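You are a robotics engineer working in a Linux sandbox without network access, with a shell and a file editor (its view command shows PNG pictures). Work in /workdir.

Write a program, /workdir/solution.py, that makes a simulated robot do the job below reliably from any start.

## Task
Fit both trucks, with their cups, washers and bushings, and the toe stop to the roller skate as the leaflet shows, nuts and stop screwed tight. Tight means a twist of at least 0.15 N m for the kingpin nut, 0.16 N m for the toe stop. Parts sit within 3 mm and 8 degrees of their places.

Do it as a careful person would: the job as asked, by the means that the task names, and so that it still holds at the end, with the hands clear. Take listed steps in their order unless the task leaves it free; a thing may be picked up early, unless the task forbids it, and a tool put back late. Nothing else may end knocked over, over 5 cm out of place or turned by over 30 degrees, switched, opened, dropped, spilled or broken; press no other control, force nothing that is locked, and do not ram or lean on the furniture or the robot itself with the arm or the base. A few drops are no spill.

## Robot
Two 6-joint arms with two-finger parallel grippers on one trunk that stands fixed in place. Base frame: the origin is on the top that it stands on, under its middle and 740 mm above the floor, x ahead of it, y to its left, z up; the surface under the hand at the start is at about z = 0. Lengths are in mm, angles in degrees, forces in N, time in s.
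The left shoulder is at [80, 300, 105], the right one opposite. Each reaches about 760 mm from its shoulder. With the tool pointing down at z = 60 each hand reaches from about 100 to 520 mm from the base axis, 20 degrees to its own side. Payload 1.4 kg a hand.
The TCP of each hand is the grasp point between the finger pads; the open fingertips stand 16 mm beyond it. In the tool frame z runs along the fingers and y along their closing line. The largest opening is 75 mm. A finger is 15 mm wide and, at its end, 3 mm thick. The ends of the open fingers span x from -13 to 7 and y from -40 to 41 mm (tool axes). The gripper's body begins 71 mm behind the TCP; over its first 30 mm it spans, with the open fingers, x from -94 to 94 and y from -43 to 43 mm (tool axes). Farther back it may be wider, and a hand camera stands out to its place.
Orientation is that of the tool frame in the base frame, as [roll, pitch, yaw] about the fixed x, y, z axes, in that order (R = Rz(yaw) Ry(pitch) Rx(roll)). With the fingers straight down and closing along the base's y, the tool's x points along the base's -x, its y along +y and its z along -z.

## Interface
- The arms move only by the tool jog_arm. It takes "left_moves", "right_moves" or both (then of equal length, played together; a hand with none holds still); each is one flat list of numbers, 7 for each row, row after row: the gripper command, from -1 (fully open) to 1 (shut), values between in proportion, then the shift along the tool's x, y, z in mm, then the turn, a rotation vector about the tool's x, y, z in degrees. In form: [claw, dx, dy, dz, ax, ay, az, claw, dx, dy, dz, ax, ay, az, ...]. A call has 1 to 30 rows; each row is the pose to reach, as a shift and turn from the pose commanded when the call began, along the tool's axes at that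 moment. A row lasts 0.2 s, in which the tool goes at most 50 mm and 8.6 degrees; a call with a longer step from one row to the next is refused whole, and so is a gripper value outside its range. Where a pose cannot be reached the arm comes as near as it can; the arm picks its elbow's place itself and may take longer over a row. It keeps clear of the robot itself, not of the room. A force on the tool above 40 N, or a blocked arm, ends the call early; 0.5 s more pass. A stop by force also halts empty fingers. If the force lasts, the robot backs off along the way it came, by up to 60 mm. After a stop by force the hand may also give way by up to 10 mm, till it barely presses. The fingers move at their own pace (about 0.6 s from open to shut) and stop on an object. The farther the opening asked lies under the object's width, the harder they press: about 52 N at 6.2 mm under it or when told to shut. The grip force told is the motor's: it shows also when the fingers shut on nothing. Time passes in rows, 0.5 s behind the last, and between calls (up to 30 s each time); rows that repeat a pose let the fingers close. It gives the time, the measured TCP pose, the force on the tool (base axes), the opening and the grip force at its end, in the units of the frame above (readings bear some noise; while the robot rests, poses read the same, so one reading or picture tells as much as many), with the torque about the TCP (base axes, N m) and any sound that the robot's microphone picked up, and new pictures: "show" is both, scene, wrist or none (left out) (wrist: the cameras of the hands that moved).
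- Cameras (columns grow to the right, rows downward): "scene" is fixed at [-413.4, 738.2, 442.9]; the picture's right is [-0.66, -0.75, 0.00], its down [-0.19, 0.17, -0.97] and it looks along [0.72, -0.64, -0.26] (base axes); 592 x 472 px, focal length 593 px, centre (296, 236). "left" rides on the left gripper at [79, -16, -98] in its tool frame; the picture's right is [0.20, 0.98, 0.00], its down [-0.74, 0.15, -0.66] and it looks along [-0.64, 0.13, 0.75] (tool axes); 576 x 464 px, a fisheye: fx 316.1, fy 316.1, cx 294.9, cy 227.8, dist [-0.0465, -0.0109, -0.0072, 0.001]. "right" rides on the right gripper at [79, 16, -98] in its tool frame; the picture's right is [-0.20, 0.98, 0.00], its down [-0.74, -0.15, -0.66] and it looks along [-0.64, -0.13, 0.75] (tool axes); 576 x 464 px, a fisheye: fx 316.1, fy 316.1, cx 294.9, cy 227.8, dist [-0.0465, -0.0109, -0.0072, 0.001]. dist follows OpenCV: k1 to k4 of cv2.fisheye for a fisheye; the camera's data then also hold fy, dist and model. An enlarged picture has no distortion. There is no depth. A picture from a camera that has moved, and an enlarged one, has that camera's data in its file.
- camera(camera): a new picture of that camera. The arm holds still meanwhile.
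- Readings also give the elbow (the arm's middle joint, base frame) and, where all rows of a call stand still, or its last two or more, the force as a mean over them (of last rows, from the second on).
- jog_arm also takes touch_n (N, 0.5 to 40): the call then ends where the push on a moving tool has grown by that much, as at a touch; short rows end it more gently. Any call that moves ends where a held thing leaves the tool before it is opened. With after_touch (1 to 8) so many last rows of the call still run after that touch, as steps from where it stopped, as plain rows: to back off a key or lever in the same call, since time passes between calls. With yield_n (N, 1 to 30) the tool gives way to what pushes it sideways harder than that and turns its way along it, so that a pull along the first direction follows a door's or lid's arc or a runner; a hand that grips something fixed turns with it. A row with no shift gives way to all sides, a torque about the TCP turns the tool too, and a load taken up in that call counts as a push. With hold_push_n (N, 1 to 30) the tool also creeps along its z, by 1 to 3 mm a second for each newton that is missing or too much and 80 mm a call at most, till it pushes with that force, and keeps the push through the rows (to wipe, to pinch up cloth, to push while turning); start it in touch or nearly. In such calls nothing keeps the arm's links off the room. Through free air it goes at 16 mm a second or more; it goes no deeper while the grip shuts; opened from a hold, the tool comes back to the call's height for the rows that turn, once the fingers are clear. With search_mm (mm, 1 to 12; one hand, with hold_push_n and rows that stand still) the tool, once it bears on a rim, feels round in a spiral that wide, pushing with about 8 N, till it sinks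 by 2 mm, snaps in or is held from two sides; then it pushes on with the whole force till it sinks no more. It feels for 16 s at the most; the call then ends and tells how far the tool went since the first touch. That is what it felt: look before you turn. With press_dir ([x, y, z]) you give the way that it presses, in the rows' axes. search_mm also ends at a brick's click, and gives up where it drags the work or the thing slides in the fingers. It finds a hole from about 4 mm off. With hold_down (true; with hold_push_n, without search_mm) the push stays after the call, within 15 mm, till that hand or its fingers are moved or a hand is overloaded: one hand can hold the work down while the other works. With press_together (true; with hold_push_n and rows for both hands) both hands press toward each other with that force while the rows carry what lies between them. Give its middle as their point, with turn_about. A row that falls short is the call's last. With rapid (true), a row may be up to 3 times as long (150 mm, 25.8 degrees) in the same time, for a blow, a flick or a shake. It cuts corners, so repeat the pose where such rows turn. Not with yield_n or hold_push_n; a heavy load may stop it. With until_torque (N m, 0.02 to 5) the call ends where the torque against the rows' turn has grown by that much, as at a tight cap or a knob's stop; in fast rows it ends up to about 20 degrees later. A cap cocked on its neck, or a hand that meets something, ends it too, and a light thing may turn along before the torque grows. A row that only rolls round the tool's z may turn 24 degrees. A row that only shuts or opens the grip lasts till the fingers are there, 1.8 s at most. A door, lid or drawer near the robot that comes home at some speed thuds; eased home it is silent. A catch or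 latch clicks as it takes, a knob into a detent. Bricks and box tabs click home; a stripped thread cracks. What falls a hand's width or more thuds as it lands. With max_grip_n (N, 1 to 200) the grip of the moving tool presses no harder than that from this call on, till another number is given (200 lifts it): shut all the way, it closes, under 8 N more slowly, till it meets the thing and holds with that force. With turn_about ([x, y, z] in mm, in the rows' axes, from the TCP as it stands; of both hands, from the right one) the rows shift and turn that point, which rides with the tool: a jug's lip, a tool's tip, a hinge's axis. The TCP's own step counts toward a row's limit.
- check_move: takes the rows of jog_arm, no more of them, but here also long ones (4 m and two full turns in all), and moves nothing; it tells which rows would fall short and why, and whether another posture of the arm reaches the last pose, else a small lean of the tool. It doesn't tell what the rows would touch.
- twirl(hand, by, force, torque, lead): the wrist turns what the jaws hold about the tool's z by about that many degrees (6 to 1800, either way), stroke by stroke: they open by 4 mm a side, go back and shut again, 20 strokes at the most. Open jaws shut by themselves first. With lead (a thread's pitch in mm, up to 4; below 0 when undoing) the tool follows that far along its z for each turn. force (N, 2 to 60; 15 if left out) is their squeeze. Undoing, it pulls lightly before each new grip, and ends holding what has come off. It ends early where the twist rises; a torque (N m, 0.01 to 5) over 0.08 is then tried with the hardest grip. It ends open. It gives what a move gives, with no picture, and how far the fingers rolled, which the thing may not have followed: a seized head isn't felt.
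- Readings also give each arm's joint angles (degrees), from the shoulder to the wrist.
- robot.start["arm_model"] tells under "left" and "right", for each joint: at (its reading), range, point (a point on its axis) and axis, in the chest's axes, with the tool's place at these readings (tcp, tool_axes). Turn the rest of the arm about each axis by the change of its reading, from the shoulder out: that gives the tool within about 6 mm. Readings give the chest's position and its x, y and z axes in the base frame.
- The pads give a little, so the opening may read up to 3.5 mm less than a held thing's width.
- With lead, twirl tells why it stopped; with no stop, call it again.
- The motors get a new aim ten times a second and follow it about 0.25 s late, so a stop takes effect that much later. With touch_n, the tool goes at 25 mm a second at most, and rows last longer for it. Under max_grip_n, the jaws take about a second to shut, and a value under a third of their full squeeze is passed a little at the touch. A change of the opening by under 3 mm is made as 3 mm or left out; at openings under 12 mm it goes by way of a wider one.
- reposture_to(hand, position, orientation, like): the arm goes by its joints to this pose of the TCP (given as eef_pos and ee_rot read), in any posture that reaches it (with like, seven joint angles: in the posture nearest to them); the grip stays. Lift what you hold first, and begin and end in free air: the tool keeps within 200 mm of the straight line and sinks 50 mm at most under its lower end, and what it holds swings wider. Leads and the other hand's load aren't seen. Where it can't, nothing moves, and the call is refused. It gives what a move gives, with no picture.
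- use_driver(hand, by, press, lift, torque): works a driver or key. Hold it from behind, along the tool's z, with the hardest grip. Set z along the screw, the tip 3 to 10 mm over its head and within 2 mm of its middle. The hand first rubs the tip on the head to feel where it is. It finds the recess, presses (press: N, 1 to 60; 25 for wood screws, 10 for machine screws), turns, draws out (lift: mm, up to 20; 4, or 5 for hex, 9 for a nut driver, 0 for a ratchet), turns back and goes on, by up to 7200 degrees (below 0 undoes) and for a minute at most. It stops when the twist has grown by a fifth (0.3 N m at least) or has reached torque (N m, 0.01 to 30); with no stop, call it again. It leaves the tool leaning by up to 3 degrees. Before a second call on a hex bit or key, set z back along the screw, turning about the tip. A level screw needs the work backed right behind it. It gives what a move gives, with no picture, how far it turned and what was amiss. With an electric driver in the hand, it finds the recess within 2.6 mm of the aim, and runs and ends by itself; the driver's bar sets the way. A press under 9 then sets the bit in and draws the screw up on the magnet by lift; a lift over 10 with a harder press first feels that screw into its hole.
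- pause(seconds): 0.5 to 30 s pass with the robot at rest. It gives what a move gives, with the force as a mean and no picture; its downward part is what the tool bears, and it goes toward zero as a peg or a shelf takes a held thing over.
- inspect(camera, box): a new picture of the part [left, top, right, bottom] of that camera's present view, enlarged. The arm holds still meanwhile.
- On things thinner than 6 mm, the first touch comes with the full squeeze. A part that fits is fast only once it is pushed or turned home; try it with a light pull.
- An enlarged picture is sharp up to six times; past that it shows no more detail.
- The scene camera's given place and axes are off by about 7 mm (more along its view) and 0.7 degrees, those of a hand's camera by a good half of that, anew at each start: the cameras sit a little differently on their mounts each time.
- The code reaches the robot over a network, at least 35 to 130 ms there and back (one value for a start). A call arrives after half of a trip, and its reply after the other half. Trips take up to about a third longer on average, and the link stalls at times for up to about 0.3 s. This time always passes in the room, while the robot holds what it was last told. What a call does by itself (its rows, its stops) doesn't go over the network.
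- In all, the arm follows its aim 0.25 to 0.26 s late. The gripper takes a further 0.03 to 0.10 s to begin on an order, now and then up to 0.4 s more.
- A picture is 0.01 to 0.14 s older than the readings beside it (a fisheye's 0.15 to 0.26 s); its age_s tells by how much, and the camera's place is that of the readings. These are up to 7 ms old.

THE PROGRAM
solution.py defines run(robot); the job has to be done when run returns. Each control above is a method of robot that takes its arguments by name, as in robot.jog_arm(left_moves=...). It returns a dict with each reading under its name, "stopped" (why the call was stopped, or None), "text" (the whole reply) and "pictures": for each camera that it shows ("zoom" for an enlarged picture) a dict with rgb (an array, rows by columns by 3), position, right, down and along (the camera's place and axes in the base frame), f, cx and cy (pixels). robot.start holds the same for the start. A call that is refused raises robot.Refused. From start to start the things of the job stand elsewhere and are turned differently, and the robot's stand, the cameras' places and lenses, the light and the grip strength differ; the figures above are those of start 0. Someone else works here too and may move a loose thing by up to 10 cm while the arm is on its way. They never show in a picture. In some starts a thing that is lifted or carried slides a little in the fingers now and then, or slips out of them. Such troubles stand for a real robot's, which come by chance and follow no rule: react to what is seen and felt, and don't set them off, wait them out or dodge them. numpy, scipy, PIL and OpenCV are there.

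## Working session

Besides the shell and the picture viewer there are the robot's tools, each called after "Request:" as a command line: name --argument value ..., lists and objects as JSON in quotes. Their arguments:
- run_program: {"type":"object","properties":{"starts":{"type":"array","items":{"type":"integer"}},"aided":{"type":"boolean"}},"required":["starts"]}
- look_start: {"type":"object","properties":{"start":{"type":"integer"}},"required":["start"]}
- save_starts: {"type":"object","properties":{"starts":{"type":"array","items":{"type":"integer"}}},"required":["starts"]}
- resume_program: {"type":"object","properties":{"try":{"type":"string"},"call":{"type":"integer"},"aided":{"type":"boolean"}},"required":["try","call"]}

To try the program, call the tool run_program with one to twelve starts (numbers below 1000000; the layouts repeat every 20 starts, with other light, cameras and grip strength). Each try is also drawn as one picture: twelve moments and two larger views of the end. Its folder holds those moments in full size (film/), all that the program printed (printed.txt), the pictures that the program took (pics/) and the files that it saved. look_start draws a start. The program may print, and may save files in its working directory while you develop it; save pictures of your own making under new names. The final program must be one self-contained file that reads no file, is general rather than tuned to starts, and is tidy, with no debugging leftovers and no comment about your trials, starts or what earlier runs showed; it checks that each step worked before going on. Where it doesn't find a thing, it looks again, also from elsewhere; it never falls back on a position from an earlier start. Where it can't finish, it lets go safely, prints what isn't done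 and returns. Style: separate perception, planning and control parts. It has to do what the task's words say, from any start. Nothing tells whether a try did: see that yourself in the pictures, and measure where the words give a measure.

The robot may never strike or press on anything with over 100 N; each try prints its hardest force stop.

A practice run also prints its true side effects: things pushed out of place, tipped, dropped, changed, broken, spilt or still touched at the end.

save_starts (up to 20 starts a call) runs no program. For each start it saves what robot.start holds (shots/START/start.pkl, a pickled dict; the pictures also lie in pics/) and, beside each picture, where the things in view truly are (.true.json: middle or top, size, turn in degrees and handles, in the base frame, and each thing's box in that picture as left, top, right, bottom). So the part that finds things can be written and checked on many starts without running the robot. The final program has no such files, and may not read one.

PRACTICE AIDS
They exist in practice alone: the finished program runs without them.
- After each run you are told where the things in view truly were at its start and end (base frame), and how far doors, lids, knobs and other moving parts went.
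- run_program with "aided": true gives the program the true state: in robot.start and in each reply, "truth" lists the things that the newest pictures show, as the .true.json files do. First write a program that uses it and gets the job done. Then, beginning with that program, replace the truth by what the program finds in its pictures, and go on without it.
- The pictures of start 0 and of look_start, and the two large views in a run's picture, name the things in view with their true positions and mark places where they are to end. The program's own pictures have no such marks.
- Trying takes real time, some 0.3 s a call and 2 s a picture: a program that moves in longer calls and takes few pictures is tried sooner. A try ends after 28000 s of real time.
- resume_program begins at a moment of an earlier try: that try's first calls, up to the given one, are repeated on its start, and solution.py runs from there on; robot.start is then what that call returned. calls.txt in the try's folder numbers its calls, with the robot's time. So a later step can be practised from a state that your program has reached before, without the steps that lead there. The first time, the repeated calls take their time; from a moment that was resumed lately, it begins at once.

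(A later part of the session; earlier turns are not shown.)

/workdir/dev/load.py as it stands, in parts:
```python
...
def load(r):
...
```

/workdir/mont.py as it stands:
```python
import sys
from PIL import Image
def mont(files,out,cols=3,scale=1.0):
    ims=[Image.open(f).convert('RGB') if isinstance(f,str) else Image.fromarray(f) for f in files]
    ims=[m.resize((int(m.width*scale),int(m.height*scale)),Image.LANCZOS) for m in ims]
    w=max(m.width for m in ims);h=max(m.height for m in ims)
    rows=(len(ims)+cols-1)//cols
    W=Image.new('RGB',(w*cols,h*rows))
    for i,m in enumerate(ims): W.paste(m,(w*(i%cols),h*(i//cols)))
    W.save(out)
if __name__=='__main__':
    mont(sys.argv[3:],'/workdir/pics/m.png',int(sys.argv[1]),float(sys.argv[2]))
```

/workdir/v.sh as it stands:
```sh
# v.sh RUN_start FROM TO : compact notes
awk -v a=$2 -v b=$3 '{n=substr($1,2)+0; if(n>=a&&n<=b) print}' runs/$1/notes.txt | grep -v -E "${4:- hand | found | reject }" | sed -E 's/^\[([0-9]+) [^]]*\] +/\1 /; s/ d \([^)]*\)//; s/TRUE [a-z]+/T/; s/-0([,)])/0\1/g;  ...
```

Request:
run_program --starts '[60,47,68,69,74,75,77,78,79,61]' --aided true

```text
start 60: the program ran to its end; ended at 1336 s after 747 calls; force stops 0; side effects: none; picture: runs/021_start60/film.png
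truly, at the start (base frame, mm): cushion washer middle [223.0, 263.0, 23.0], turned -90.0 degrees; yellow bushing middle [180.0, 357.0, 6.0], turned -21.0 degrees; skate truck middle [394.0, 330.0, 26.0], turned -112.0 degrees; cushion washer middle [223.0, 318.0, 23.0], turned -90.0 degrees; pivot cup middle [263.0, -193.0, 20.0], turned 8.0 degrees; cushion washer middle [223.0, -227.0, 23.0], turned -90.0 degrees; yellow bushing middle [177.0, -79.0, 11.0], turned -91.0 degrees; skate truck middle [400.0, -317.0, 21.0], turned 60.0 degrees; yellow bushing middle [289.0, -229.0, 18.0], turned -14.0 degrees; cushion washer middle [223.0, -282.0, 23.0], turned -90.0 degrees; kingpin nut middle [219.0, 221.0, 18.0], turned 142.0 degrees; kingpin nut middle [179.0, 272.0, 11.0], turned -116.0 degrees; toe stop middle [183.0, -171.0, 19.0], turned -94.0 degrees; right wheel of the rear truck middle [443.0, 304.0, 39.0], turned to -8.9 degrees (shut 0.0, open 360.0); right wheel of the front truck middle [354.0, -289.0, 40.0], turned to -16.0 degrees (shut 0.0, open 360.0); left wheel of the rear truck middle [341.0, 345.0, 39.0], turned to -8.9 degrees (shut 0.0, open 360.0)
truly, at the end (base frame, mm): pivot cup middle [318.0, 93.0, 211.0], turned -179.0 degrees; cushion washer middle [318.0, 57.0, 208.0], turned 176.0 degrees; yellow bushing middle [318.0, -11.0, 232.0], turned -23.0 degrees; skate truck middle [317.0, 70.0, 223.0], turned 88.0 degrees; yellow bushing middle [318.0, 57.0, 215.0], turned -41.0 degrees; pivot cup middle [317.0, -47.0, 211.0], turned -48.0 degrees; cushion washer middle [317.0, -10.0, 208.0], turned -127.0 degrees; skate truck middle [318.0, -23.0, 223.0], turned -92.0 degrees; yellow bushing middle [318.0, -11.0, 215.0], turned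 -55.0 degrees; cushion washer middle [318.0, -11.0, 240.0], turned -125.0 degrees; kingpin nut middle [318.0, 57.0, 246.0], turned 80.0 degrees; kingpin nut middle [318.0, -11.0, 246.0], turned -175.0 degrees; toe stop middle [317.0, -83.0, 232.0], turned -11.0 degrees; skate leaflet middle [565.0, 288.0, 133.0], turned -89.0 degrees; right wheel of the rear truck middle [263.0, 82.0, 233.0], turned to -1.4 degrees (shut 0.0, open 360.0); left wheel of the rear truck middle [373.0, 79.0, 233.0], turned to -10.6 degrees (shut 0.0, open 360.0)
truly, parts that move: right wheel of the rear truck turns from 0 (shut) to 360 (open) degrees: -8.9 at the start, -9.8 to -1.4 on the way, -1.4 at the end; right wheel of the front truck turns from 0 (shut) to 360 (open) degrees: -16 at the start, -22.5 to -14.1 on the way, -22.5 at the end; left wheel of the rear truck turns from 0 (shut) to 360 (open) degrees: -8.9 at the start, -10.6 to -8.9 on the way, -10.6 at the end; left wheel of the front truck turns from 0 (shut) to 360 (open) degrees: -38.6 at the start, -55.5 to -36.3 on the way, -49.9 at the end
Fitting the rear upper bushing: a bushing was moved.
All parts are fitted and tight.

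start 47: the program ran to its end; ended at 2616 s after 1830 calls; force stops 0; side effects: none; picture: runs/021_start47/film.png
truly, at the start (base frame, mm): pivot cup middle [251.0, 269.0, 20.0], turned 79.0 degrees; cushion washer middle [223.0, 363.0, 23.0], turned -90.0 degrees; yellow bushing middle [239.0, 308.0, 18.0], turned 112.0 degrees; skate truck middle [371.0, 423.0, 26.0], turned 83.0 degrees; yellow bushing middle [291.0, 472.0, 10.0], turned -16.0 degrees; cushion washer middle [223.0, 418.0, 23.0], turned -90.0 degrees; pivot cup middle [191.0, -68.0, 20.0], turned 32.0 degrees; cushion washer middle [223.0, -127.0, 23.0], turned -90.0 degrees; yellow bushing middle [169.0, 41.0, 10.0], turned 80.0 degrees; skate truck middle [391.0, -176.0, 26.0], turned -87.0 degrees; yellow bushing middle [478.0, -120.0, 6.0], turned -107.0 degrees; cushion washer middle [223.0, -182.0, 23.0], turned -90.0 degrees; kingpin nut middle [175.0, 96.0, 10.0], turned -81.0 degrees; toe stop middle [280.0, -139.0, 31.0], turned 135.0 degrees; left wheel of the rear truck middle [426.0, 421.0, 39.0], turned to -1.0 degrees (shut 0.0, open 360.0); right wheel of the front truck middle [446.0, -180.0, 39.0], turned to -7.5 degrees (shut 0.0, open 360.0)
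truly, at the end (base frame, mm): skate truck middle [318.0, 170.0, 223.0], turned 88.0 degrees; skate truck middle [318.0, 76.0, 223.0], turned -91.0 degrees; kingpin nut middle [318.0, 89.0, 254.0], turned 159.0 degrees; toe stop middle [280.0, -139.0, 31.0], turned 135.0 degrees; roller skate middle [318.0, 116.0, 132.0], turned -90.0 degrees; skate leaflet middle [567.0, 412.0, 133.0], turned -90.0 degrees; skate kit board middle [318.0, 118.0, 21.0], turned -90.0 degrees; right wheel of the front truck middle [373.0, 64.0, 233.0], turned to -8.0 degrees (shut 0.0, open 360.0); left wheel of the front truck middle [263.0, 66.0, 233.0], turned to -8.7 degrees (shut 0.0, open 360.0)
truly, parts that move: left wheel of the rear truck turns from 0 (shut) to 360 (open) degrees: -1 at the start, -25.7 to 1.4 on the way, -25.7 at the end; right wheel of the front truck turns from 0 (shut) to 360 (open) degrees: -7.5 at the start, -8.1 to -7.4 on the way, -8 at the end; left wheel of the front truck turns from 0 (shut) to 360 (open) degrees: -7.4 at the start, -8.7 to -7.4 on the way, -8.7 at the end; right wheel of the rear truck turns from 0 (shut) to 360 (open) degrees: -1 at the start, -1 to 1.5 on the way, 0.3 at the end
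Fitting the rear cup: a cup was moved.
Fitting the front lower bushing: the right arm was stopped: stopped in row 10 (right hand): the held thing left the tool; the commanded pose is now the measured one.
Fitting the front truck: no truck is to be found.
Fitting the front nut: the front nut isn't in its place.
Fitting the front nut: no nut is to be found.
Fitting the front nut: no nut is to be found.
Fitting the front nut: no nut is to be found.
Fitting the front nut: no nut is to be found.
Fitting the front nut: no nut is to be found.
Fitting the front nut: no nut is to be found.
Fitting the front nut: no nut is to be found.
Fitting the front nut: no nut is to be found.
Fitting the front nut: no nut is to be found.
Fitting the front nut: no nut is to be found.
Fitting the front nut: a nut was moved.
Stopping, as the front nut couldn't be fitted.
Not done: front nut, toe stop.

start 68: the program ran to its end; ended at 1351 s after 748 calls; force stops 0; side effects: none; picture: runs/021_start68/film.png
truly, at the start (base frame, mm): pivot cup middle [222.0, 8.0, 20.0], turned -128.0 degrees; cushion washer middle [223.0, 263.0, 23.0], turned -90.0 degrees; yellow bushing middle [271.0, 263.0, 18.0], turned -90.0 degrees; skate truck middle [399.0, 339.0, 22.0], turned -9.0 degrees; cushion washer middle [223.0, 318.0, 23.0], turned -90.0 degrees; pivot cup middle [189.0, -93.0, 20.0], turned 75.0 degrees; cushion washer middle [223.0, -227.0, 23.0], turned -90.0 degrees; yellow bushing middle [405.0, -309.0, 18.0], turned 97.0 degrees; skate truck middle [363.0, -227.0, 32.0], turned -90.0 degrees; yellow bushing middle [304.0, -287.0, 18.0], turned -90.0 degrees; cushion washer middle [223.0, -282.0, 23.0], turned -90.0 degrees; kingpin nut middle [178.0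, 115.0, 11.0], turned -136.0 degrees; kingpin nut middle [204.0, 54.0, 18.0], turned 58.0 degrees; toe stop middle [179.0, -151.0, 19.0], turned 69.0 degrees; left wheel of the rear truck middle [397.0, 285.0, 40.0], turned to -29.4 degrees (shut 0.0, open 360.0); right wheel of the front truck middle [418.0, -238.0, 42.0], turned to -0.0 degrees (shut 0.0, open 360.0)
truly, at the end (base frame, mm): pivot cup middle [317.0, -48.0, 211.0], turned -93.0 degrees; cushion washer middle [317.0, 57.0, 208.0], turned -179.0 degrees; skate truck middle [318.0, 69.0, 223.0], turned 88.0 degrees; yellow bushing middle [317.0, -12.0, 232.0], turned 156.0 degrees; cushion washer middle [317.0, 56.0, 240.0], turned 155.0 degrees; pivot cup middle [318.0, 92.0, 211.0], turned 77.0 degrees; cushion washer middle [317.0, -12.0, 208.0], turned -133.0 degrees; yellow bushing middle [317.0, -12.0, 215.0], turned 137.0 degrees; skate truck middle [316.0, -25.0, 223.0], turned -92.0 degrees; cushion washer middle [317.0, -12.0, 240.0], turned -113.0 degrees; kingpin nut middle [317.0, -12.0, 246.0], turned -23.0 degrees; kingpin nut middle [317.0, 56.0, 246.0], turned 30.0 degrees; toe stop middle [317.0, -84.0, 232.0], turned 68.0 degrees; skate leaflet middle [578.0, 293.0, 133.0], turned -92.0 degrees; right wheel of the rear truck middle [263.0, 82.0, 233.0], turned to -19.1 degrees (shut 0.0, open 360.0); left wheel of the rear truck middle [373.0, 78.0, 233.0], turned to -23.3 degrees (shut 0.0, open 360.0)
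truly, parts that move: left wheel of the rear truck turns from 0 (shut) to 360 (open) degrees: -29.4 at the start, -29.4 to -22.1 on the way, -23.3 at the end; right wheel of the front truck turns from 0 (shut) to 360 (open) degrees: -0 at the start, -35.8 to -0 on the way, -35.2 at the end; left wheel of the front truck turns from 0 (shut) to 360 (open) degrees: -0 at the start, -28.1 to -0 on the way, -28.1 at the end; right wheel of the rear truck turns from 0 (shut) to 360 (open) degrees: -5.6 at the start, -19.1 to -3.8 on the way, -19.1 at the end
Fitting the front cup: a cup lay where it can't be gripped.
Fitting the front truck: the right arm was stopped: stopped in row 4 (right hand): the held thing left the tool; the commanded pose is now the measured one.
Fitting the front upper bushing: a bushing lies otherwise than it seemed.
Fitting the rear nut: the rear nut couldn't be turned: stopped in row 2 (left hand): the held thing left the tool; the commanded pose is now the measured one.
All parts are fitted and tight.

start 69: the program ran to its end; ended at 1365 s after 793 calls; force stops 0; side effects: none; picture: runs/021_start69/film.png
truly, at the start (base frame, mm): pivot cup middle [329.0, -133.0, 20.0], turned -8.0 degrees; cushion washer middle [273.0, 313.0, 23.0], turned -90.0 degrees; yellow bushing middle [228.0, 318.0, 11.0], turned -157.0 degrees; skate truck middle [413.0, 303.0, 32.0], turned 90.0 degrees; yellow bushing middle [321.0, 368.0, 18.0], turned -90.0 degrees; cushion washer middle [273.0, 368.0, 23.0], turned -90.0 degrees; pivot cup middle [255.0, 180.0, 20.0], turned -15.0 degrees; cushion washer middle [273.0, -177.0, 23.0], turned -90.0 degrees; yellow bushing middle [321.0, -177.0, 18.0], turned -90.0 degrees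; skate truck middle [450.0, -213.0, 26.0], turned -72.0 degrees; yellow bushing middle [321.0, -232.0, 18.0], turned -90.0 degrees; cushion washer middle [273.0, -232.0, 23.0], turned -90.0 degrees; kingpin nut middle [312.0, 317.0, 18.0], turned 156.0 degrees; kingpin nut middle [241.0, 82.0, 18.0], turned -103.0 degrees; toe stop middle [245.0, -84.0, 31.0], turned -172.0 degrees; right wheel of the rear truck middle [358.0, 314.0, 42.0], turned to -0.0 degrees (shut 0.0, open 360.0)
truly, at the end (base frame, mm): pivot cup middle [367.0, 3.0, 211.0], turned -62.0 degrees; yellow bushing middle [368.0, 39.0, 232.0], turned -23.0 degrees; skate truck middle [368.0, 120.0, 223.0], turned 88.0 degrees; yellow bushing middle [367.0, 107.0, 215.0], turned -83.0 degrees; cushion washer middle [368.0, 39.0, 208.0], turned -1.0 degrees; yellow bushing middle [368.0, 39.0, 215.0], turned -11.0 degrees; skate truck middle [367.0, 26.0, 223.0], turned -92.0 degrees; cushion washer middle [368.0, 38.0, 240.0], turned 17.0 degrees; kingpin nut middle [368.0, 39.0, 246.0], turned -167.0 degrees; toe stop middle [368.0, -33.0, 232.0], turned -101.0 degrees; right wheel of the rear truck middle [313.0, 132.0, 233.0], turned to 0.3 degrees (shut 0.0, open 360.0); left wheel of the rear truck middle [423.0, 129.0, 233.0], turned to 0.3 degrees (shut 0.0, open 360.0); roller skate middle [368.0, 65.0, 132.0], turned -90.0 degrees; skate leaflet middle [618.0, 323.0, 133.0], turned -90.0 degrees; skate kit board middle [368.0, 68.0, 21.0], turned -90.0 degrees; left wheel of the front truck middle [312.0, 17.0, 233.0], turned to 7.9 degrees (shut 0.0, open 360.0)
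truly, parts that move: right wheel of the rear truck turns from 0 (shut) to 360 (open) degrees: -0 at the start, -0.4 to 0.3 on the way, 0.3 at the end; left wheel of the front truck turns from 0 (shut) to 360 (open) degrees: -7.3 at the start, -9.8 to 7.9 on the way, 7.9 at the end; right wheel of the front truck turns from 0 (shut) to 360 (open) degrees: -7.3 at the start, -21.3 to -7.3 on the way, -21.3 at the end; left wheel of the rear truck turns from 0 (shut) to 360 (open) degrees: -0 at the start, -0.4 to 0.3 on the way, 0.3 at the end
Fitting the rear cup: a cup was moved.
Fitting the front lower washer: a washer lies otherwise than it seemed.
Fitting the front lower washer: the front lower washer has slipped in the hand.
Fitting the front upper washer: a washer lies otherwise than it seemed.
All parts are fitted and tight.

start 74: the program ran to its end; ended at 2132 s after 1552 calls; force stops 0; side effects: none; picture: runs/021_start74/film.png
truly, at the start (base frame, mm): pivot cup middle [285.0, -4.0, 20.0], turned -73.0 degrees; cushion washer middle [273.0, 163.0, 23.0], turned -90.0 degrees; yellow bushing middle [280.0, -55.0, 18.0], turned 29.0 degrees; skate truck middle [442.0, 205.0, 26.0], turned 88.0 degrees; yellow bushing middle [338.0, 265.0, 10.0], turned 166.0 degrees; cushion washer middle [273.0, 218.0, 23.0], turned -90.0 degrees; pivot cup middle [284.0, -119.0, 20.0], turned -22.0 degrees; cushion washer middle [273.0, -327.0, 23.0], turned -90.0 degrees; yellow bushing middle [384.0, -411.0, 18.0], turned 114.0 degrees; skate truck middle [451.0, -337.0, 26.0], turned -10.0 degrees; yellow bushing middle [218.0, -301.0, 10.0], turned 78.0 degrees; cushion washer middle [273.0, -382.0, 23.0], turned -90.0 degrees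; kingpin nut middle [224.0, -189.0, 10.0], turned 89.0 degrees; kingpin nut middle [268.0, 98.0, 18.0], turned -90.0 degrees; toe stop middle [273.0, -257.0, 35.0], turned -90.0 degrees; right wheel of the front truck middle [466.0, -284.0, 39.0], turned to -7.4 degrees (shut 0.0, open 360.0)
truly, at the end (base frame, mm): pivot cup middle [368.0, -7.0, 211.0], turned -125.0 degrees; cushion washer middle [368.0, -110.0, 240.0], turned -50.0 degrees; skate truck middle [368.0, -29.0, 223.0], turned 89.0 degrees; yellow bushing middle [368.0, -43.0, 232.0], turned 63.0 degrees; pivot cup middle [368.0, -147.0, 212.0], turned -25.0 degrees; yellow bushing middle [367.0, -43.0, 215.0], turned 146.0 degrees; skate truck middle [368.0, -123.0, 224.0], turned -89.0 degrees; yellow bushing middle [368.0, -110.0, 232.0], turned 133.0 degrees; cushion washer middle [367.0, -43.0, 208.0], turned -101.0 degrees; kingpin nut middle [368.0, -111.0, 254.0], turned -114.0 degrees; kingpin nut middle [368.0, -43.0, 246.0], turned -153.0 degrees; toe stop middle [273.0, -257.0, 35.0], turned -90.0 degrees; left wheel of the front truck middle [313.0, -134.0, 234.0], turned to -24.7 degrees (shut 0.0, open 360.0); right wheel of the front truck middle [423.0, -133.0, 233.0], turned to -8.7 degrees (shut 0.0, open 360.0); roller skate middle [368.0, -84.0, 132.0], turned -90.0 degrees; skate kit board middle [368.0, -82.0, 21.0], turned -90.0 degrees
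truly, parts that move: right wheel of the front truck turns from 0 (shut) to 360 (open) degrees: -7.4 at the start, -8.7 to -7.4 on the way, -8.7 at the end; right wheel of the rear truck turns from 0 (shut) to 360 (open) degrees: -8.3 at the start, -8.5 to -6.2 on the way, -6.3 at the end; left wheel of the front truck turns from 0 (shut) to 360 (open) degrees: -7.4 at the start, -24.7 to -3.8 on the way, -24.7 at the end; left wheel of the rear truck turns from 0 (shut) to 360 (open) degrees: -34.1 at the start, -34.1 to -33.9 on the way, -33.9 at the end
Fitting the front cup: the front cup has slipped in the hand.
Fitting the front nut: the right arm was stopped: out of reach.
Fitting the front nut: the front nut isn't in its place.
Fitting the front nut: no nut is to be found.
Fitting the front nut: a nut was moved.
Fitting the front nut: no nut is to be found.
Fitting the front nut: no nut is to be found.
Fitting the front nut: no nut is to be found.
Fitting the front nut: no nut is to be found.
Fitting the front nut: a nut was moved.
Fitting the front nut: no nut is to be found.
Fitting the front nut: no nut is to be found.
Fitting the front nut: no nut is to be found.
Stopping, as the front nut couldn't be fitted.
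Not done: front nut, toe stop.

start 75: the program ran to its end; ended at 1436 s after 845 calls; force stops 0; side effects: none; picture: runs/021_start75/film.png
truly, at the start (base frame, mm): pivot cup middle [209.0, 73.0, 20.0], turned -150.0 degrees; cushion washer middle [223.0, 213.0, 23.0], turned -90.0 degrees; yellow bushing middle [170.0, 305.0, 10.0], turned 69.0 degrees; skate truck middle [403.0, 283.0, 26.0], turned -108.0 degrees; yellow bushing middle [268.0, 135.0, 18.0], turned -12.0 degrees; cushion washer middle [223.0, 268.0, 23.0], turned -90.0 degrees; pivot cup middle [295.0, -289.0, 20.0], turned 53.0 degrees; cushion washer middle [223.0, -277.0, 23.0], turned -90.0 degrees; yellow bushing middle [266.0, -174.0, 18.0], turned 147.0 degrees; skate truck middle [366.0, -341.0, 26.0], turned -87.0 degrees; yellow bushing middle [265.0, -218.0, 18.0], turned -44.0 degrees; cushion washer middle [223.0, -332.0, 23.0], turned -90.0 degrees; kingpin nut middle [204.0, 146.0, 18.0], turned -162.0 degrees; kingpin nut middle [199.0, -27.0, 18.0], turned 89.0 degrees; toe stop middle [124.0, -198.0, 19.0], turned -170.0 degrees; left wheel of the rear truck middle [349.0, 296.0, 39.0], turned to -10.7 degrees (shut 0.0, open 360.0)
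truly, at the end (base frame, mm): pivot cup middle [318.0, 43.0, 211.0], turned 131.0 degrees; cushion washer middle [318.0, 7.0, 208.0], turned -47.0 degrees; yellow bushing middle [319.0, -62.0, 232.0], turned 103.0 degrees; skate truck middle [318.0, 20.0, 223.0], turned 89.0 degrees; yellow bushing middle [318.0, 6.0, 215.0], turned 37.0 degrees; cushion washer middle [317.0, 7.0, 240.0], turned -73.0 degrees; pivot cup middle [317.0, -97.0, 211.0], turned 129.0 degrees; cushion washer middle [318.0, -62.0, 240.0], turned -122.0 degrees; yellow bushing middle [317.0, 7.0, 232.0], turned 121.0 degrees; skate truck middle [317.0, -74.0, 223.0], turned -92.0 degrees; yellow bushing middle [318.0, -61.0, 215.0], turned -99.0 degrees; cushion washer middle [318.0, -62.0, 208.0], turned -101.0 degrees; kingpin nut middle [318.0, -61.0, 246.0], turned 134.0 degrees; kingpin nut middle [318.0, 7.0, 246.0], turned 133.0 degrees; toe stop middle [318.0, -133.0, 232.0], turned 78.0 degrees; skate leaflet middle [573.0, 240.0, 133.0], turned -89.0 degrees
truly, parts that move: left wheel of the rear truck turns from 0 (shut) to 360 (open) degrees: -10.7 at the start, -12.6 to -10.7 on the way, -12.6 at the end; right wheel of the front truck turns from 0 (shut) to 360 (open) degrees: -1 at the start, -14 to -1 on the way, -9 at the end; left wheel of the front truck turns from 0 (shut) to 360 (open) degrees: -1 at the start, -4.2 to -1 on the way, -4.2 at the end; right wheel of the rear truck turns from 0 (shut) to 360 (open) degrees: -10.7 at the start, -11.1 to -10 on the way, -11.1 at the end
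Fitting the toe stop: the right arm was stopped: out of reach.
Fitting the toe stop: a toe stop lies otherwise than it seemed.
All parts are fitted and tight.

start 77: the program ran to its end; ended at 1324 s after 770 calls; force stops 0; side effects: none; picture: runs/021_start77/film.png
truly, at the start (base frame, mm): pivot cup middle [253.0, 368.0, 7.0], turned -4.0 degrees; cushion washer middle [223.0, 263.0, 23.0], turned -90.0 degrees; yellow bushing middle [209.0, 207.0, 18.0], turned -93.0 degrees; skate truck middle [374.0, 365.0, 21.0], turned -137.0 degrees; cushion washer middle [223.0, 318.0, 23.0], turned -90.0 degrees; pivot cup middle [257.0, 204.0, 20.0], turned 176.0 degrees; cushion washer middle [223.0, -227.0, 23.0], turned -90.0 degrees; yellow bushing middle [373.0, -328.0, 10.0], turned 0.0 degrees; skate truck middle [363.0, -227.0, 32.0], turned -90.0 degrees; yellow bushing middle [309.0, -289.0, 18.0], turned -43.0 degrees; cushion washer middle [223.0, -282.0, 23.0], turned -90.0 degrees; kingpin nut middle [225.0, 22.0, 18.0], turned -121.0 degrees; kingpin nut middle [178.0, -14.0, 11.0], turned 45.0 degrees; toe stop middle [125.0, -155.0, 19.0], turned -8.0 degrees; right wheel of the rear truck middle [408.0, 324.0, 40.0], turned to -20.0 degrees (shut 0.0, open 360.0); right wheel of the front truck middle [418.0, -238.0, 42.0], turned to -0.0 degrees (shut 0.0, open 360.0)
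truly, at the end (base frame, mm): pivot cup middle [317.0, -47.0, 211.0], turned -107.0 degrees; yellow bushing middle [319.0, 57.0, 215.0], turned -178.0 degrees; skate truck middle [318.0, 71.0, 223.0], turned 88.0 degrees; yellow bushing middle [318.0, 57.0, 232.0], turned 43.0 degrees; cushion washer middle [318.0, 58.0, 240.0], turned 155.0 degrees; pivot cup middle [318.0, 94.0, 211.0], turned -138.0 degrees; cushion washer middle [318.0, -10.0, 208.0], turned -135.0 degrees; yellow bushing middle [318.0, -11.0, 232.0], turned -171.0 degrees; skate truck middle [318.0, -23.0, 223.0], turned -92.0 degrees; yellow bushing middle [318.0, -11.0, 215.0], turned -74.0 degrees; cushion washer middle [318.0, -11.0, 240.0], turned 1.0 degrees; kingpin nut middle [318.0, 57.0, 246.0], turned 148.0 degrees; kingpin nut middle [318.0, -11.0, 246.0], turned -43.0 degrees; toe stop middle [318.0, -83.0, 232.0], turned 15.0 degrees; skate leaflet middle [576.0, 271.0, 133.0], turned -88.0 degrees; right wheel of the rear truck middle [263.0, 84.0, 233.0], turned to -9.0 degrees (shut 0.0, open 360.0)
truly, parts that move: right wheel of the rear truck turns from 0 (shut) to 360 (open) degrees: -20 at the start, -20 to -8.2 on the way, -9 at the end; right wheel of the front truck turns from 0 (shut) to 360 (open) degrees: -0 at the start, -1.7 to -0 on the way, -1.7 at the end; left wheel of the front truck turns from 0 (shut) to 360 (open) degrees: -0 at the start, -1.7 to -0 on the way, -1.7 at the end; left wheel of the rear truck turns from 0 (shut) to 360 (open) degrees: -0.3 at the start, -1.5 to -0.3 on the way, -1.5 at the end
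Fitting the rear lower bushing: a bushing was moved.
Fitting the toe stop: a toe stop lies otherwise than it seemed.
All parts are fitted and tight.

start 78: the program ran to its end; ended at 1450 s after 838 calls; force stops 0; side effects: none; picture: runs/021_start78/film.png
truly, at the start (base frame, mm): pivot cup middle [167.0, -113.0, 7.0], turned 91.0 degrees; yellow bushing middle [271.0, 81.0, 18.0], turned 124.0 degrees; skate truck middle [377.0, 243.0, 22.0], turned -1.0 degrees; yellow bushing middle [270.0, 199.0, 18.0], turned -134.0 degrees; cushion washer middle [223.0, 218.0, 23.0], turned -90.0 degrees; pivot cup middle [228.0, -85.0, 20.0], turned -175.0 degrees; cushion washer middle [223.0, -327.0, 23.0], turned -90.0 degrees; yellow bushing middle [178.0, -341.0, 11.0], turned 155.0 degrees; skate truck middle [414.0, -438.0, 21.0], turned 139.0 degrees; yellow bushing middle [366.0, -338.0, 20.0], turned -70.0 degrees; cushion washer middle [223.0, -382.0, 23.0], turned -90.0 degrees; kingpin nut middle [212.0, -193.0, 18.0], turned 68.0 degrees; kingpin nut middle [196.0, 74.0, 18.0], turned 19.0 degrees; toe stop middle [276.0, -331.0, 31.0], turned 44.0 degrees; right wheel of the rear truck middle [387.0, 299.0, 28.0], turned to -4.3 degrees (shut 0.0, open 360.0); left wheel of the rear truck middle [382.0, 190.0, 40.0], turned to -25.5 degrees (shut 0.0, open 360.0)
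truly, at the end (base frame, mm): pivot cup middle [318.0, -147.0, 211.0], turned -87.0 degrees; yellow bushing middle [318.0, -112.0, 215.0], turned 162.0 degrees; skate truck middle [318.0, -30.0, 223.0], turned 88.0 degrees; pivot cup middle [319.0, -8.0, 211.0], turned 85.0 degrees; cushion washer middle [318.0, -110.0, 240.0], turned -115.0 degrees; yellow bushing middle [317.0, -111.0, 232.0], turned 150.0 degrees; skate truck middle [318.0, -124.0, 223.0], turned -93.0 degrees; yellow bushing middle [318.0, -43.0, 232.0], turned -157.0 degrees; cushion washer middle [318.0, -111.0, 208.0], turned -93.0 degrees; kingpin nut middle [318.0, -111.0, 246.0], turned 25.0 degrees; kingpin nut middle [318.0, -43.0, 246.0], turned 112.0 degrees; toe stop middle [317.0, -183.0, 232.0], turned 48.0 degrees; right wheel of the front truck middle [373.0, -137.0, 233.0], turned to -19.4 degrees (shut 0.0, open 360.0); left wheel of the front truck middle [263.0, -132.0, 233.0], turned to -22.0 degrees (shut 0.0, open 360.0); roller skate middle [318.0, -85.0, 132.0], turned -90.0 degrees; skate kit board middle [318.0, -82.0, 21.0], turned -90.0 degrees
truly, parts that move: right wheel of the rear truck turns from 0 (shut) to 360 (open) degrees: -4.3 at the start, -6.1 to -4.2 on the way, -5.3 at the end; left wheel of the rear truck turns from 0 (shut) to 360 (open) degrees: -25.5 at the start, -27.2 to -6.3 on the way, -6.4 at the end; left wheel of the front truck turns from 0 (shut) to 360 (open) degrees: -29.6 at the start, -29.8 to -14.1 on the way, -22 at the end; right wheel of the front truck turns from 0 (shut) to 360 (open) degrees: -11.6 at the start, -19.4 to -11.1 on the way, -19.4 at the end
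Fitting the front lower bushing: the right arm was stopped: stopped in row 8 (right hand): the held thing left the tool; the commanded pose is now the measured one.
Fitting the front truck: a truck lay where it can't be gripped.
Fitting the front upper bushing: a bushing lay where it can't be gripped.
Fitting the front nut: the right arm was stopped: stopped in row 1 (right hand): the held thing left the tool; the commanded pose is now the measured one.
All parts are fitted and tight.

start 79: the program ran to its end; ended at 492 s after 288 calls; force stops 0; side effects: none; picture: runs/021_start79/film.png
truly, at the start (base frame, mm): pivot cup middle [155.0, 132.0, 20.0], turned -141.0 degrees; skate truck middle [264.0, 347.0, 27.0], turned 27.0 degrees; yellow bushing middle [234.0, 266.0, 18.0], turned 3.0 degrees; cushion washer middle [173.0, 268.0, 23.0], turned -90.0 degrees; pivot cup middle [161.0, -15.0, 20.0], turned -150.0 degrees; cushion washer middle [173.0, -277.0, 23.0], turned -90.0 degrees; yellow bushing middle [177.0, -93.0, 18.0], turned 107.0 degrees; skate truck middle [392.0, -305.0, 22.0], turned -88.0 degrees; yellow bushing middle [149.0, -235.0, 18.0], turned -166.0 degrees; kingpin nut middle [168.0, 88.0, 18.0], turned -90.0 degrees; toe stop middle [275.0, -283.0, 31.0], turned 113.0 degrees; left wheel of the front truck middle [339.0, -312.0, 40.0], turned to -26.5 degrees (shut 0.0, open 360.0); right wheel of the front truck middle [448.0, -313.0, 28.0], turned to -5.1 degrees (shut 0.0, open 360.0); left wheel of the rear truck middle [301.0, 305.0, 38.0], turned to 18.0 degrees (shut 0.0, open 360.0); skate leaflet middle [523.0, 260.0, 133.0], turned -92.0 degrees; right wheel of the rear truck middle [249.0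, 402.0, 28.0], turned to 7.8 degrees (shut 0.0, open 360.0)
truly, at the end (base frame, mm): pivot cup middle [268.0, -96.0, 212.0], turned -165.0 degrees; yellow bushing middle [224.0, 112.0, 18.0], turned 66.0 degrees; skate truck middle [388.0, 428.0, 24.0], turned -148.0 degrees; yellow bushing middle [268.0, -61.0, 216.0], turned -108.0 degrees; pivot cup middle [268.0, 43.0, 211.0], turned 177.0 degrees; cushion washer middle [173.0, -277.0, 23.0], turned -90.0 degrees; yellow bushing middle [267.0, 7.0, 216.0], turned 150.0 degrees; skate truck middle [392.0, -305.0, 22.0], turned -88.0 degrees; yellow bushing middle [149.0, -235.0, 18.0], turned -166.0 degrees; cushion washer middle [173.0, -332.0, 23.0], turned -90.0 degrees; kingpin nut middle [168.0, 88.0, 18.0], turned -90.0 degrees; toe stop middle [275.0, -283.0, 31.0], turned 113.0 degrees; left wheel of the front truck middle [339.0, -312.0, 40.0], turned to -26.5 degrees (shut 0.0, open 360.0); left wheel of the rear truck middle [406.0, 374.0, 27.0], turned to 68.3 degrees (shut 0.0, open 360.0); right wheel of the rear truck middle [348.0, 467.0, 27.0], turned to 30.5 degrees (shut 0.0, open 360.0); right wheel of the front truck middle [448.0, -313.0, 28.0], turned to -5.1 degrees (shut 0.0, open 360.0)
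truly, parts that move: left wheel of the front truck turns from 0 (shut) to 360 (open) degrees: -26.5 at the start, -26.5 to -26.5 on the way, -26.5 at the end; right wheel of the front truck turns from 0 (shut) to 360 (open) degrees: -5.1 at the start, -5.1 to -5.1 on the way, -5.1 at the end; left wheel of the rear truck turns from 0 (shut) to 360 (open) degrees: 18 at the start, 18 to 68.3 on the way, 68.3 at the end; right wheel of the rear truck turns from 0 (shut) to 360 (open) degrees: 7.8 at the start, 7.8 to 30.5 on the way, 30.5 at the end
Fitting the rear truck: a truck lay where it can't be gripped.
Fitting the rear truck: a truck lay where it can't be gripped.
Fitting the rear truck: a truck lay where it can't be gripped.
Fitting the rear truck: a truck lay where it can't be gripped.
Fitting the rear truck: a truck lay where it can't be gripped.
Fitting the rear truck: a truck lay where it can't be gripped.
Fitting the rear truck: a truck lay where it can't be gripped.
Fitting the rear truck: a truck lay where it can't be gripped.
Fitting the rear truck: a truck lay where it can't be gripped.
Fitting the rear truck: a truck lay where it can't be gripped.
Fitting the rear truck: a truck lay where it can't be gripped.
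Fitting the rear truck: a truck lay where it can't be gripped.
Stopping, as the rear truck couldn't be fitted.
Not done: rear truck, front truck, rear upper bushing, front upper bushing, rear upper washer, front upper washer, rear nut, front nut, toe stop.

start 61: the program ran to its end; ended at 1318 s after 769 calls; force stops 0; side effects: none; picture: runs/021_start61/film.png
truly, at the start (base frame, mm): cushion washer middle [223.0, 163.0, 23.0], turned -90.0 degrees; skate truck middle [367.0, 247.0, 22.0], turned 63.0 degrees; yellow bushing middle [283.0, 257.0, 12.0], turned -39.0 degrees; cushion washer middle [223.0, 218.0, 23.0], turned -90.0 degrees; pivot cup middle [221.0, -20.0, 20.0], turned 149.0 degrees; cushion washer middle [223.0, -327.0, 23.0], turned -90.0 degrees; yellow bushing middle [229.0, -84.0, 18.0], turned 115.0 degrees; skate truck middle [335.0, -432.0, 21.0], turned 36.0 degrees; yellow bushing middle [271.0, -407.0, 18.0], turned 104.0 degrees; cushion washer middle [223.0, -382.0, 23.0], turned -90.0 degrees; kingpin nut middle [178.0, 52.0, 11.0], turned -39.0 degrees; kingpin nut middle [285.0, 108.0, 18.0], turned -133.0 degrees; toe stop middle [210.0, -179.0, 31.0], turned -100.0 degrees; left wheel of the rear truck middle [417.0, 227.0, 40.0], turned to 2.3 degrees (shut 0.0, open 360.0); right wheel of the rear truck middle [322.0, 281.0, 28.0], turned to 3.6 degrees (shut 0.0, open 360.0); right wheel of the front truck middle [305.0, -387.0, 40.0], turned to -23.2 degrees (shut 0.0, open 360.0)
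truly, at the end (base frame, mm): pivot cup middle [316.0, -147.0, 211.0], turned 41.0 degrees; yellow bushing middle [317.0, -111.0, 232.0], turned 169.0 degrees; skate truck middle [317.0, -30.0, 223.0], turned 88.0 degrees; cushion washer middle [317.0, -110.0, 240.0], turned -65.0 degrees; pivot cup middle [318.0, -7.0, 211.0], turned 90.0 degrees; skate truck middle [316.0, -124.0, 223.0], turned -93.0 degrees; yellow bushing middle [316.0, -110.0, 215.0], turned 99.0 degrees; cushion washer middle [317.0, -111.0, 208.0], turned -91.0 degrees; kingpin nut middle [317.0, -43.0, 246.0], turned 106.0 degrees; kingpin nut middle [317.0, -111.0, 246.0], turned -68.0 degrees; toe stop middle [316.0, -183.0, 232.0], turned -13.0 degrees; right wheel of the front truck middle [371.0, -137.0, 233.0], turned to -34.5 degrees (shut 0.0, open 360.0); left wheel of the front truck middle [261.0, -132.0, 233.0], turned to -27.1 degrees (shut 0.0, open 360.0); roller skate middle [317.0, -85.0, 132.0], turned -90.0 degrees; skate leaflet middle [576.0, 200.0, 133.0], turned -92.0 degrees; skate kit board middle [318.0, -82.0, 21.0], turned -90.0 degrees
truly, parts that move: left wheel of the rear truck turns from 0 (shut) to 360 (open) degrees: 2.3 at the start, -7.7 to 2.3 on the way, -7.7 at the end; right wheel of the rear truck turns from 0 (shut) to 360 (open) degrees: 3.6 at the start, 0.1 to 3.6 on the way, 0.1 at the end; right wheel of the front truck turns from 0 (shut) to 360 (open) degrees: -23.2 at the start, -34.5 to -22.7 on the way, -34.5 at the end; left wheel of the front truck turns from 0 (shut) to 360 (open) degrees: -7 at the start, -27.1 to -3.4 on the way, -27.1 at the end
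Fitting the rear nut: the left arm was stopped: stopped in row 8 (left hand): the held thing left the tool; the commanded pose is now the measured one.
Fitting the rear nut: the left arm was stopped: stopped in row 11 (left hand): the held thing left the tool; the commanded pose is now the measured one.
All parts are fitted and tight.
```

```bash
cd /workdir; for s in 47 74; do echo == $s; grep -n -E "STEP front nut|TROUBLE" runs/021_start$s/notes.txt | head -8 | cut -c1-170; done; grep -E "STEP|TROUBLE|PICK" runs/021_start79/notes.txt | cut -c1-150 | tail -18 | head -8
```

```text
== 47
163:[186 190s 478] TROUBLE a cup was moved fit fetch pick confirm
245:[366 512s 1056] TROUBLE the right arm was stopped: stopped in row 10 (right hand): the held thing left the tool; the commanded pose is now the measured one fit place 
418:[612 797s 1583] TROUBLE no truck is to be found run run fit fetch
579:[957 1372s 2998] STEP front nut
593:[991 1430s 3112] TROUBLE the front nut isn't in its place run fit place check_seat
648:[1065 1529s 3284] TROUBLE no nut is to be found run run fit fetch
700:[1136 1627s 3454] TROUBLE no nut is to be found run run fit fetch
749:[1205 1725s 3604] TROUBLE no nut is to be found run run fit fetch
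== 74
69:[108 142s 357] TROUBLE the front cup has slipped in the hand run fit place enter
276:[652 1026s 2476] STEP front nut
287:[670 1052s 2509] TROUBLE the right arm was stopped: out of reach fetch pick trim follow
308:[726 1139s 2694] TROUBLE the front nut isn't in its place run fit place check_seat
367:[804 1220s 2822] TROUBLE no nut is to be found run run fit fetch
407:[854 1282s 2919] TROUBLE a nut was moved fit fetch pick confirm
488:[955 1394s 3096] TROUBLE no nut is to be found run run fit fetch
530:[1016 1478s 3226] TROUBLE no nut is to be found run run fit fetch
[185 300s 702] STEP rear lower bushing
[185 300s 704] PICK bus(-91.8,-60.6,18.1) t3 right cost 0.7 lean 40 w21 o35 
[212 346s 774] STEP front lower bushing
[212 346s 780] PICK bus(-35.3,298.4,20.0) t1 left cost 1.7 lean 40 w21 o35 
[246 406s 861] STEP rear truck
[253 420s 885] TROUBLE a truck lay where it can't be gripped run run fit fetch
[256 426s 894] TROUBLE a truck lay where it can't be gripped run run fit fetch
[259 430s 902] TROUBLE a truck lay where it can't be gripped run run fit fetch
```

```bash
cd /workdir && sh v.sh 021_start47 957 995; echo; sh v.sh 021_start74 652 730; ls runs/021_start47/ov_09[89]* runs/021_start74/ov_072*; python3 mont.py 2 0.7 runs/021_start47/ov_0991_sk0.jpg runs/021_start74/ov_0726_sk0.jpg
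```

```text
957 seen (.44) (.4) nut(.3,39.0,246.0) t0 T(0,0,0) t0
957 STEP front nut
957 PICK nut(-143.4,-21.7,10.6) t87 left cost 9.1 lean 75 w22 o36 
960 part .57 nut(-142.7,-20.7,10.8) t90 T(0,-1,-1) t90
964 part .67 nut(-142.5,-21.3,10.6) t90 T(0,-1,-1) t90
969 held 20.3 (-0.0,.1,.1,.3,-0.0,-0.4) (16)
975 seen (.00,.44) (.3,.5) nut(1.0,-27.4,271.7) t1 T(0,-2,0) t1
979 seen (.00,.35) (.4,.5) nut(.3,-30.9,261.6) t1 T(0,0,0) t1
982 seen (.00,.31) (.5,.5) nut(.1,-28.8,260.1) t1 T(0,0,1) t1
985 seen (.00,.29) (.6,.5) nut(-0.1,-28.6,253.5) t1 T(0,0,1) t0
988 letgo nut(-0.1,-28.5,253.5) t1 F (-1,-1,1) 20.3
991 seen (.00) (.3) nut(.0,-29.0,253.9) t0 T(0,0,0) t0
991 seen (.00) (.3) nut(.0,-29.0,253.9) t0 T(0,0,0) t0
991 LOSE nut(.0,-29.0,253.9) t0
991 TROUBLE the front nut isn't in its place run fit place check_seat

652 seen (.17) (.4) nut(.1,39.1,246.0) t0 T(0,0,0) t0
652 seen (.16) (.4) nut(.1,39.1,244.3) t2 T(0,0,2) t0
652 STEP front nut
652 PICK nut(-144.6,-106.7,11.7) t92 right cost 7.7 lean 75 w22 o36 
663 part .51 nut(-143.7,-107.0,10.9) t90 T(0,0,-1) t90
667 part .65 nut(-143.2,-106.6,11.1) t90 T(-1,0,-1) t90
670 TROUBLE the right arm was stopped: out of reach fetch pick trim follow
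671 PICK nut(-143.2,-106.6,11.1) t90 left cost 10.9 lean 75 w22 o32 
677 part .64 nut(-143.9,-106.8,10.4) t90 T(0,0,0) t90
681 part .77 nut(-144.2,-107.4,10.0) t90 T(0,0,0) t90
687 held 20.4 (.0,-0.1,.2,-0.9,-0.0,.1) (32)
693 seen (.00,.38) (.6,.5) nut(2.5,-29.4,266.4) t3 T(1,0,0) t1
696 seen (.00,.23) (.5,.5) nut(-0.7,-29.2,258.8) t3 T(0,1,0) t2
696 seen (.00,.23) (.5,.5) nut(-0.6,-29.2,258.8) t2 T(0,1,0) t2
700 seen (.00,.40) (.5,.5) nut(-0.3,-29.3,261.2) t3 T(0,0,0) t0
703 seen (.00,.21) (.5,.6) nut(-2.2,-31.5,258.4) t3 T(0,1,0) t3
703 seen (.00,.21) (.5,.6) nut(-2.2,-31.5,258.4) t3 T(0,1,0) t3
706 seen (.00,.41) (.5,.5) nut(-2.2,-30.0,273.4) t2 T(1,2,1) t3
712 seen (.00,.29) (.5,.5) nut(3.1,-28.5,259.9) t1 T(0,1,0) t1
717 seen (.00,.37) (.6,.5) nut(-0.2,-29.1,261.8) t1 T(0,2,-1) t2
720 seen (.00,.25) (.5,.6) nut(-0.5,-30.3,253.9) t1 T(1,1,0) t0
720 seen (.00,.23) (.5,.6) nut(-0.5,-30.2,253.9) t1 T(0,1,0) t0
723 letgo nut(.4,-29.9,253.8) t1 F (1,-1,2) 20.2
726 seen (.00) (.5) nut(.0,-29.0,253.9) t0 T(0,0,0) t0
726 seen (.00) (.5) nut(.0,-29.0,253.9) t0 T(0,0,0) t0
726 LOSE nut(.0,-29.0,253.9) t0
726 TROUBLE the front nut isn't in its place run fit place check_seat
runs/021_start47/ov_0982_sk0.jpg
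runs/021_start47/ov_0982_sk1.jpg
runs/021_start47/ov_0985_sk0.jpg
runs/021_start47/ov_0985_sk1.jpg
runs/021_start47/ov_0991_sk0.jpg
runs/021_start47/ov_0993_hand0.jpg
runs/021_start47/ov_0995_hand0.jpg
runs/021_start47/ov_0997_hand0.jpg
runs/021_start47/ov_0998_id.jpg
runs/021_start47/ov_0999_id.jpg
runs/021_start74/ov_0720_sk0.jpg
runs/021_start74/ov_0720_sk1.jpg
runs/021_start74/ov_0726_sk0.jpg
runs/021_start74/ov_0728_hand0.jpg
```

View /workdir/pics/m.png

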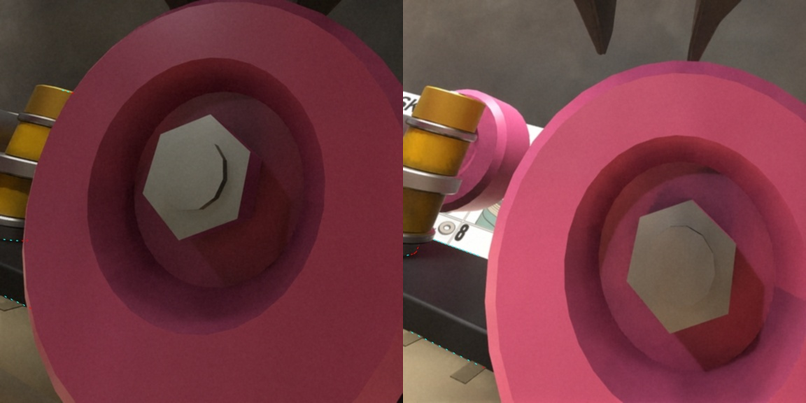

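```bash
cd /workdir && grep -E "tru\(" runs/021_start79/notes.txt | cut -c1-120 | head -12; python3 - <<'E'
import pickle,numpy as np
f=open('runs/021_start79/log.pkl','rb');last=None
while 1:
    try:r=pickle.load(f)
    except EOFError:break
    if isinstance(r['r'],dict):
        for t in r['r'].get('truth',[]) if r['r'].get('pictures') else []:
            if t['name']=='skate truck' and t['centre'][1]>0:
                c=tuple(np.round(t['centre']))
                if c!=last: print(r['n'],c,t['yaw'],t['tilt']);last=c
E
ls runs/021_start79/ov_025*; python3 mont.py 2 0.8 runs/021_start79/ov_0252_hand0.jpg runs/021_start79/ov_0253_id.jpg
```

```text
[7 5s 21]  found 0.59 tru(-16.5,373.5,32.1) t15 (0) TRUE tru(1,-1,-2) t15
[15 5s 54]  found 0.55 tru(123.7,-260.2,19.6) t18 (0) TRUE tru(-0,0,-2) t19
[66 98s 252] LOSE tru(-16.5,373.5,32.1) t15
[67 98s 256]  reject 0.13 toe(51.8,443.3,29.0) t38 (0) TRUE tru(68,17,-5) t125
[68 98s 259]  reject 0.21 toe(123.5,410.2,22.6) t80 (0) TRUE tru(-3,50,1) t125
[126 204s 510]  reject 0.18 toe(73.6,512.2,22.5) t86 (0) TRUE tru(46,-52,1) t125
[127 204s 513]  reject 0.16 toe(122.0,404.2,21.4) t84 (0) TRUE tru(-2,56,3) t125
[158 262s 623]  reject 0.16 toe(56.0,460.6,28.2) t43 (0) TRUE tru(64,-1,-4) t125
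[159 262s 625]  reject 0.15 toe(114.7,397.4,21.1) t80 (0) TRUE tru(5,63,3) t125
[217 362s 796]  reject 0.16 toe(57.4,465.8,29.1) t40 (0) TRUE tru(63,-6,-5) t125
[218 362s 798]  reject 0.14 toe(116.6,401.5,21.8) t81 (0) TRUE tru(3,58,2) t125
[253 420s 885]  found 0.63 tru(126.9,463.4,13.3) t125 (0) TRUE tru(-0,1,-0) t125
0 (np.float64(264.0), np.float64(347.0), np.float64(27.0)) 27.0 15
42 (np.float64(270.0), np.float64(350.0), np.float64(27.0)) 28.0 14
54 (np.float64(270.0), np.float64(350.0), np.float64(26.0)) 28.0 14
63 (np.float64(388.0), np.float64(428.0), np.float64(24.0)) -148.0 125
runs/021_start79/ov_0250_hand0.jpg
runs/021_start79/ov_0252_hand0.jpg
runs/021_start79/ov_0253_id.jpg
runs/021_start79/ov_0255_hand0.jpg
runs/021_start79/ov_0256_id.jpg
runs/021_start79/ov_0258_hand0.jpg
runs/021_start79/ov_0259_id.jpg
```

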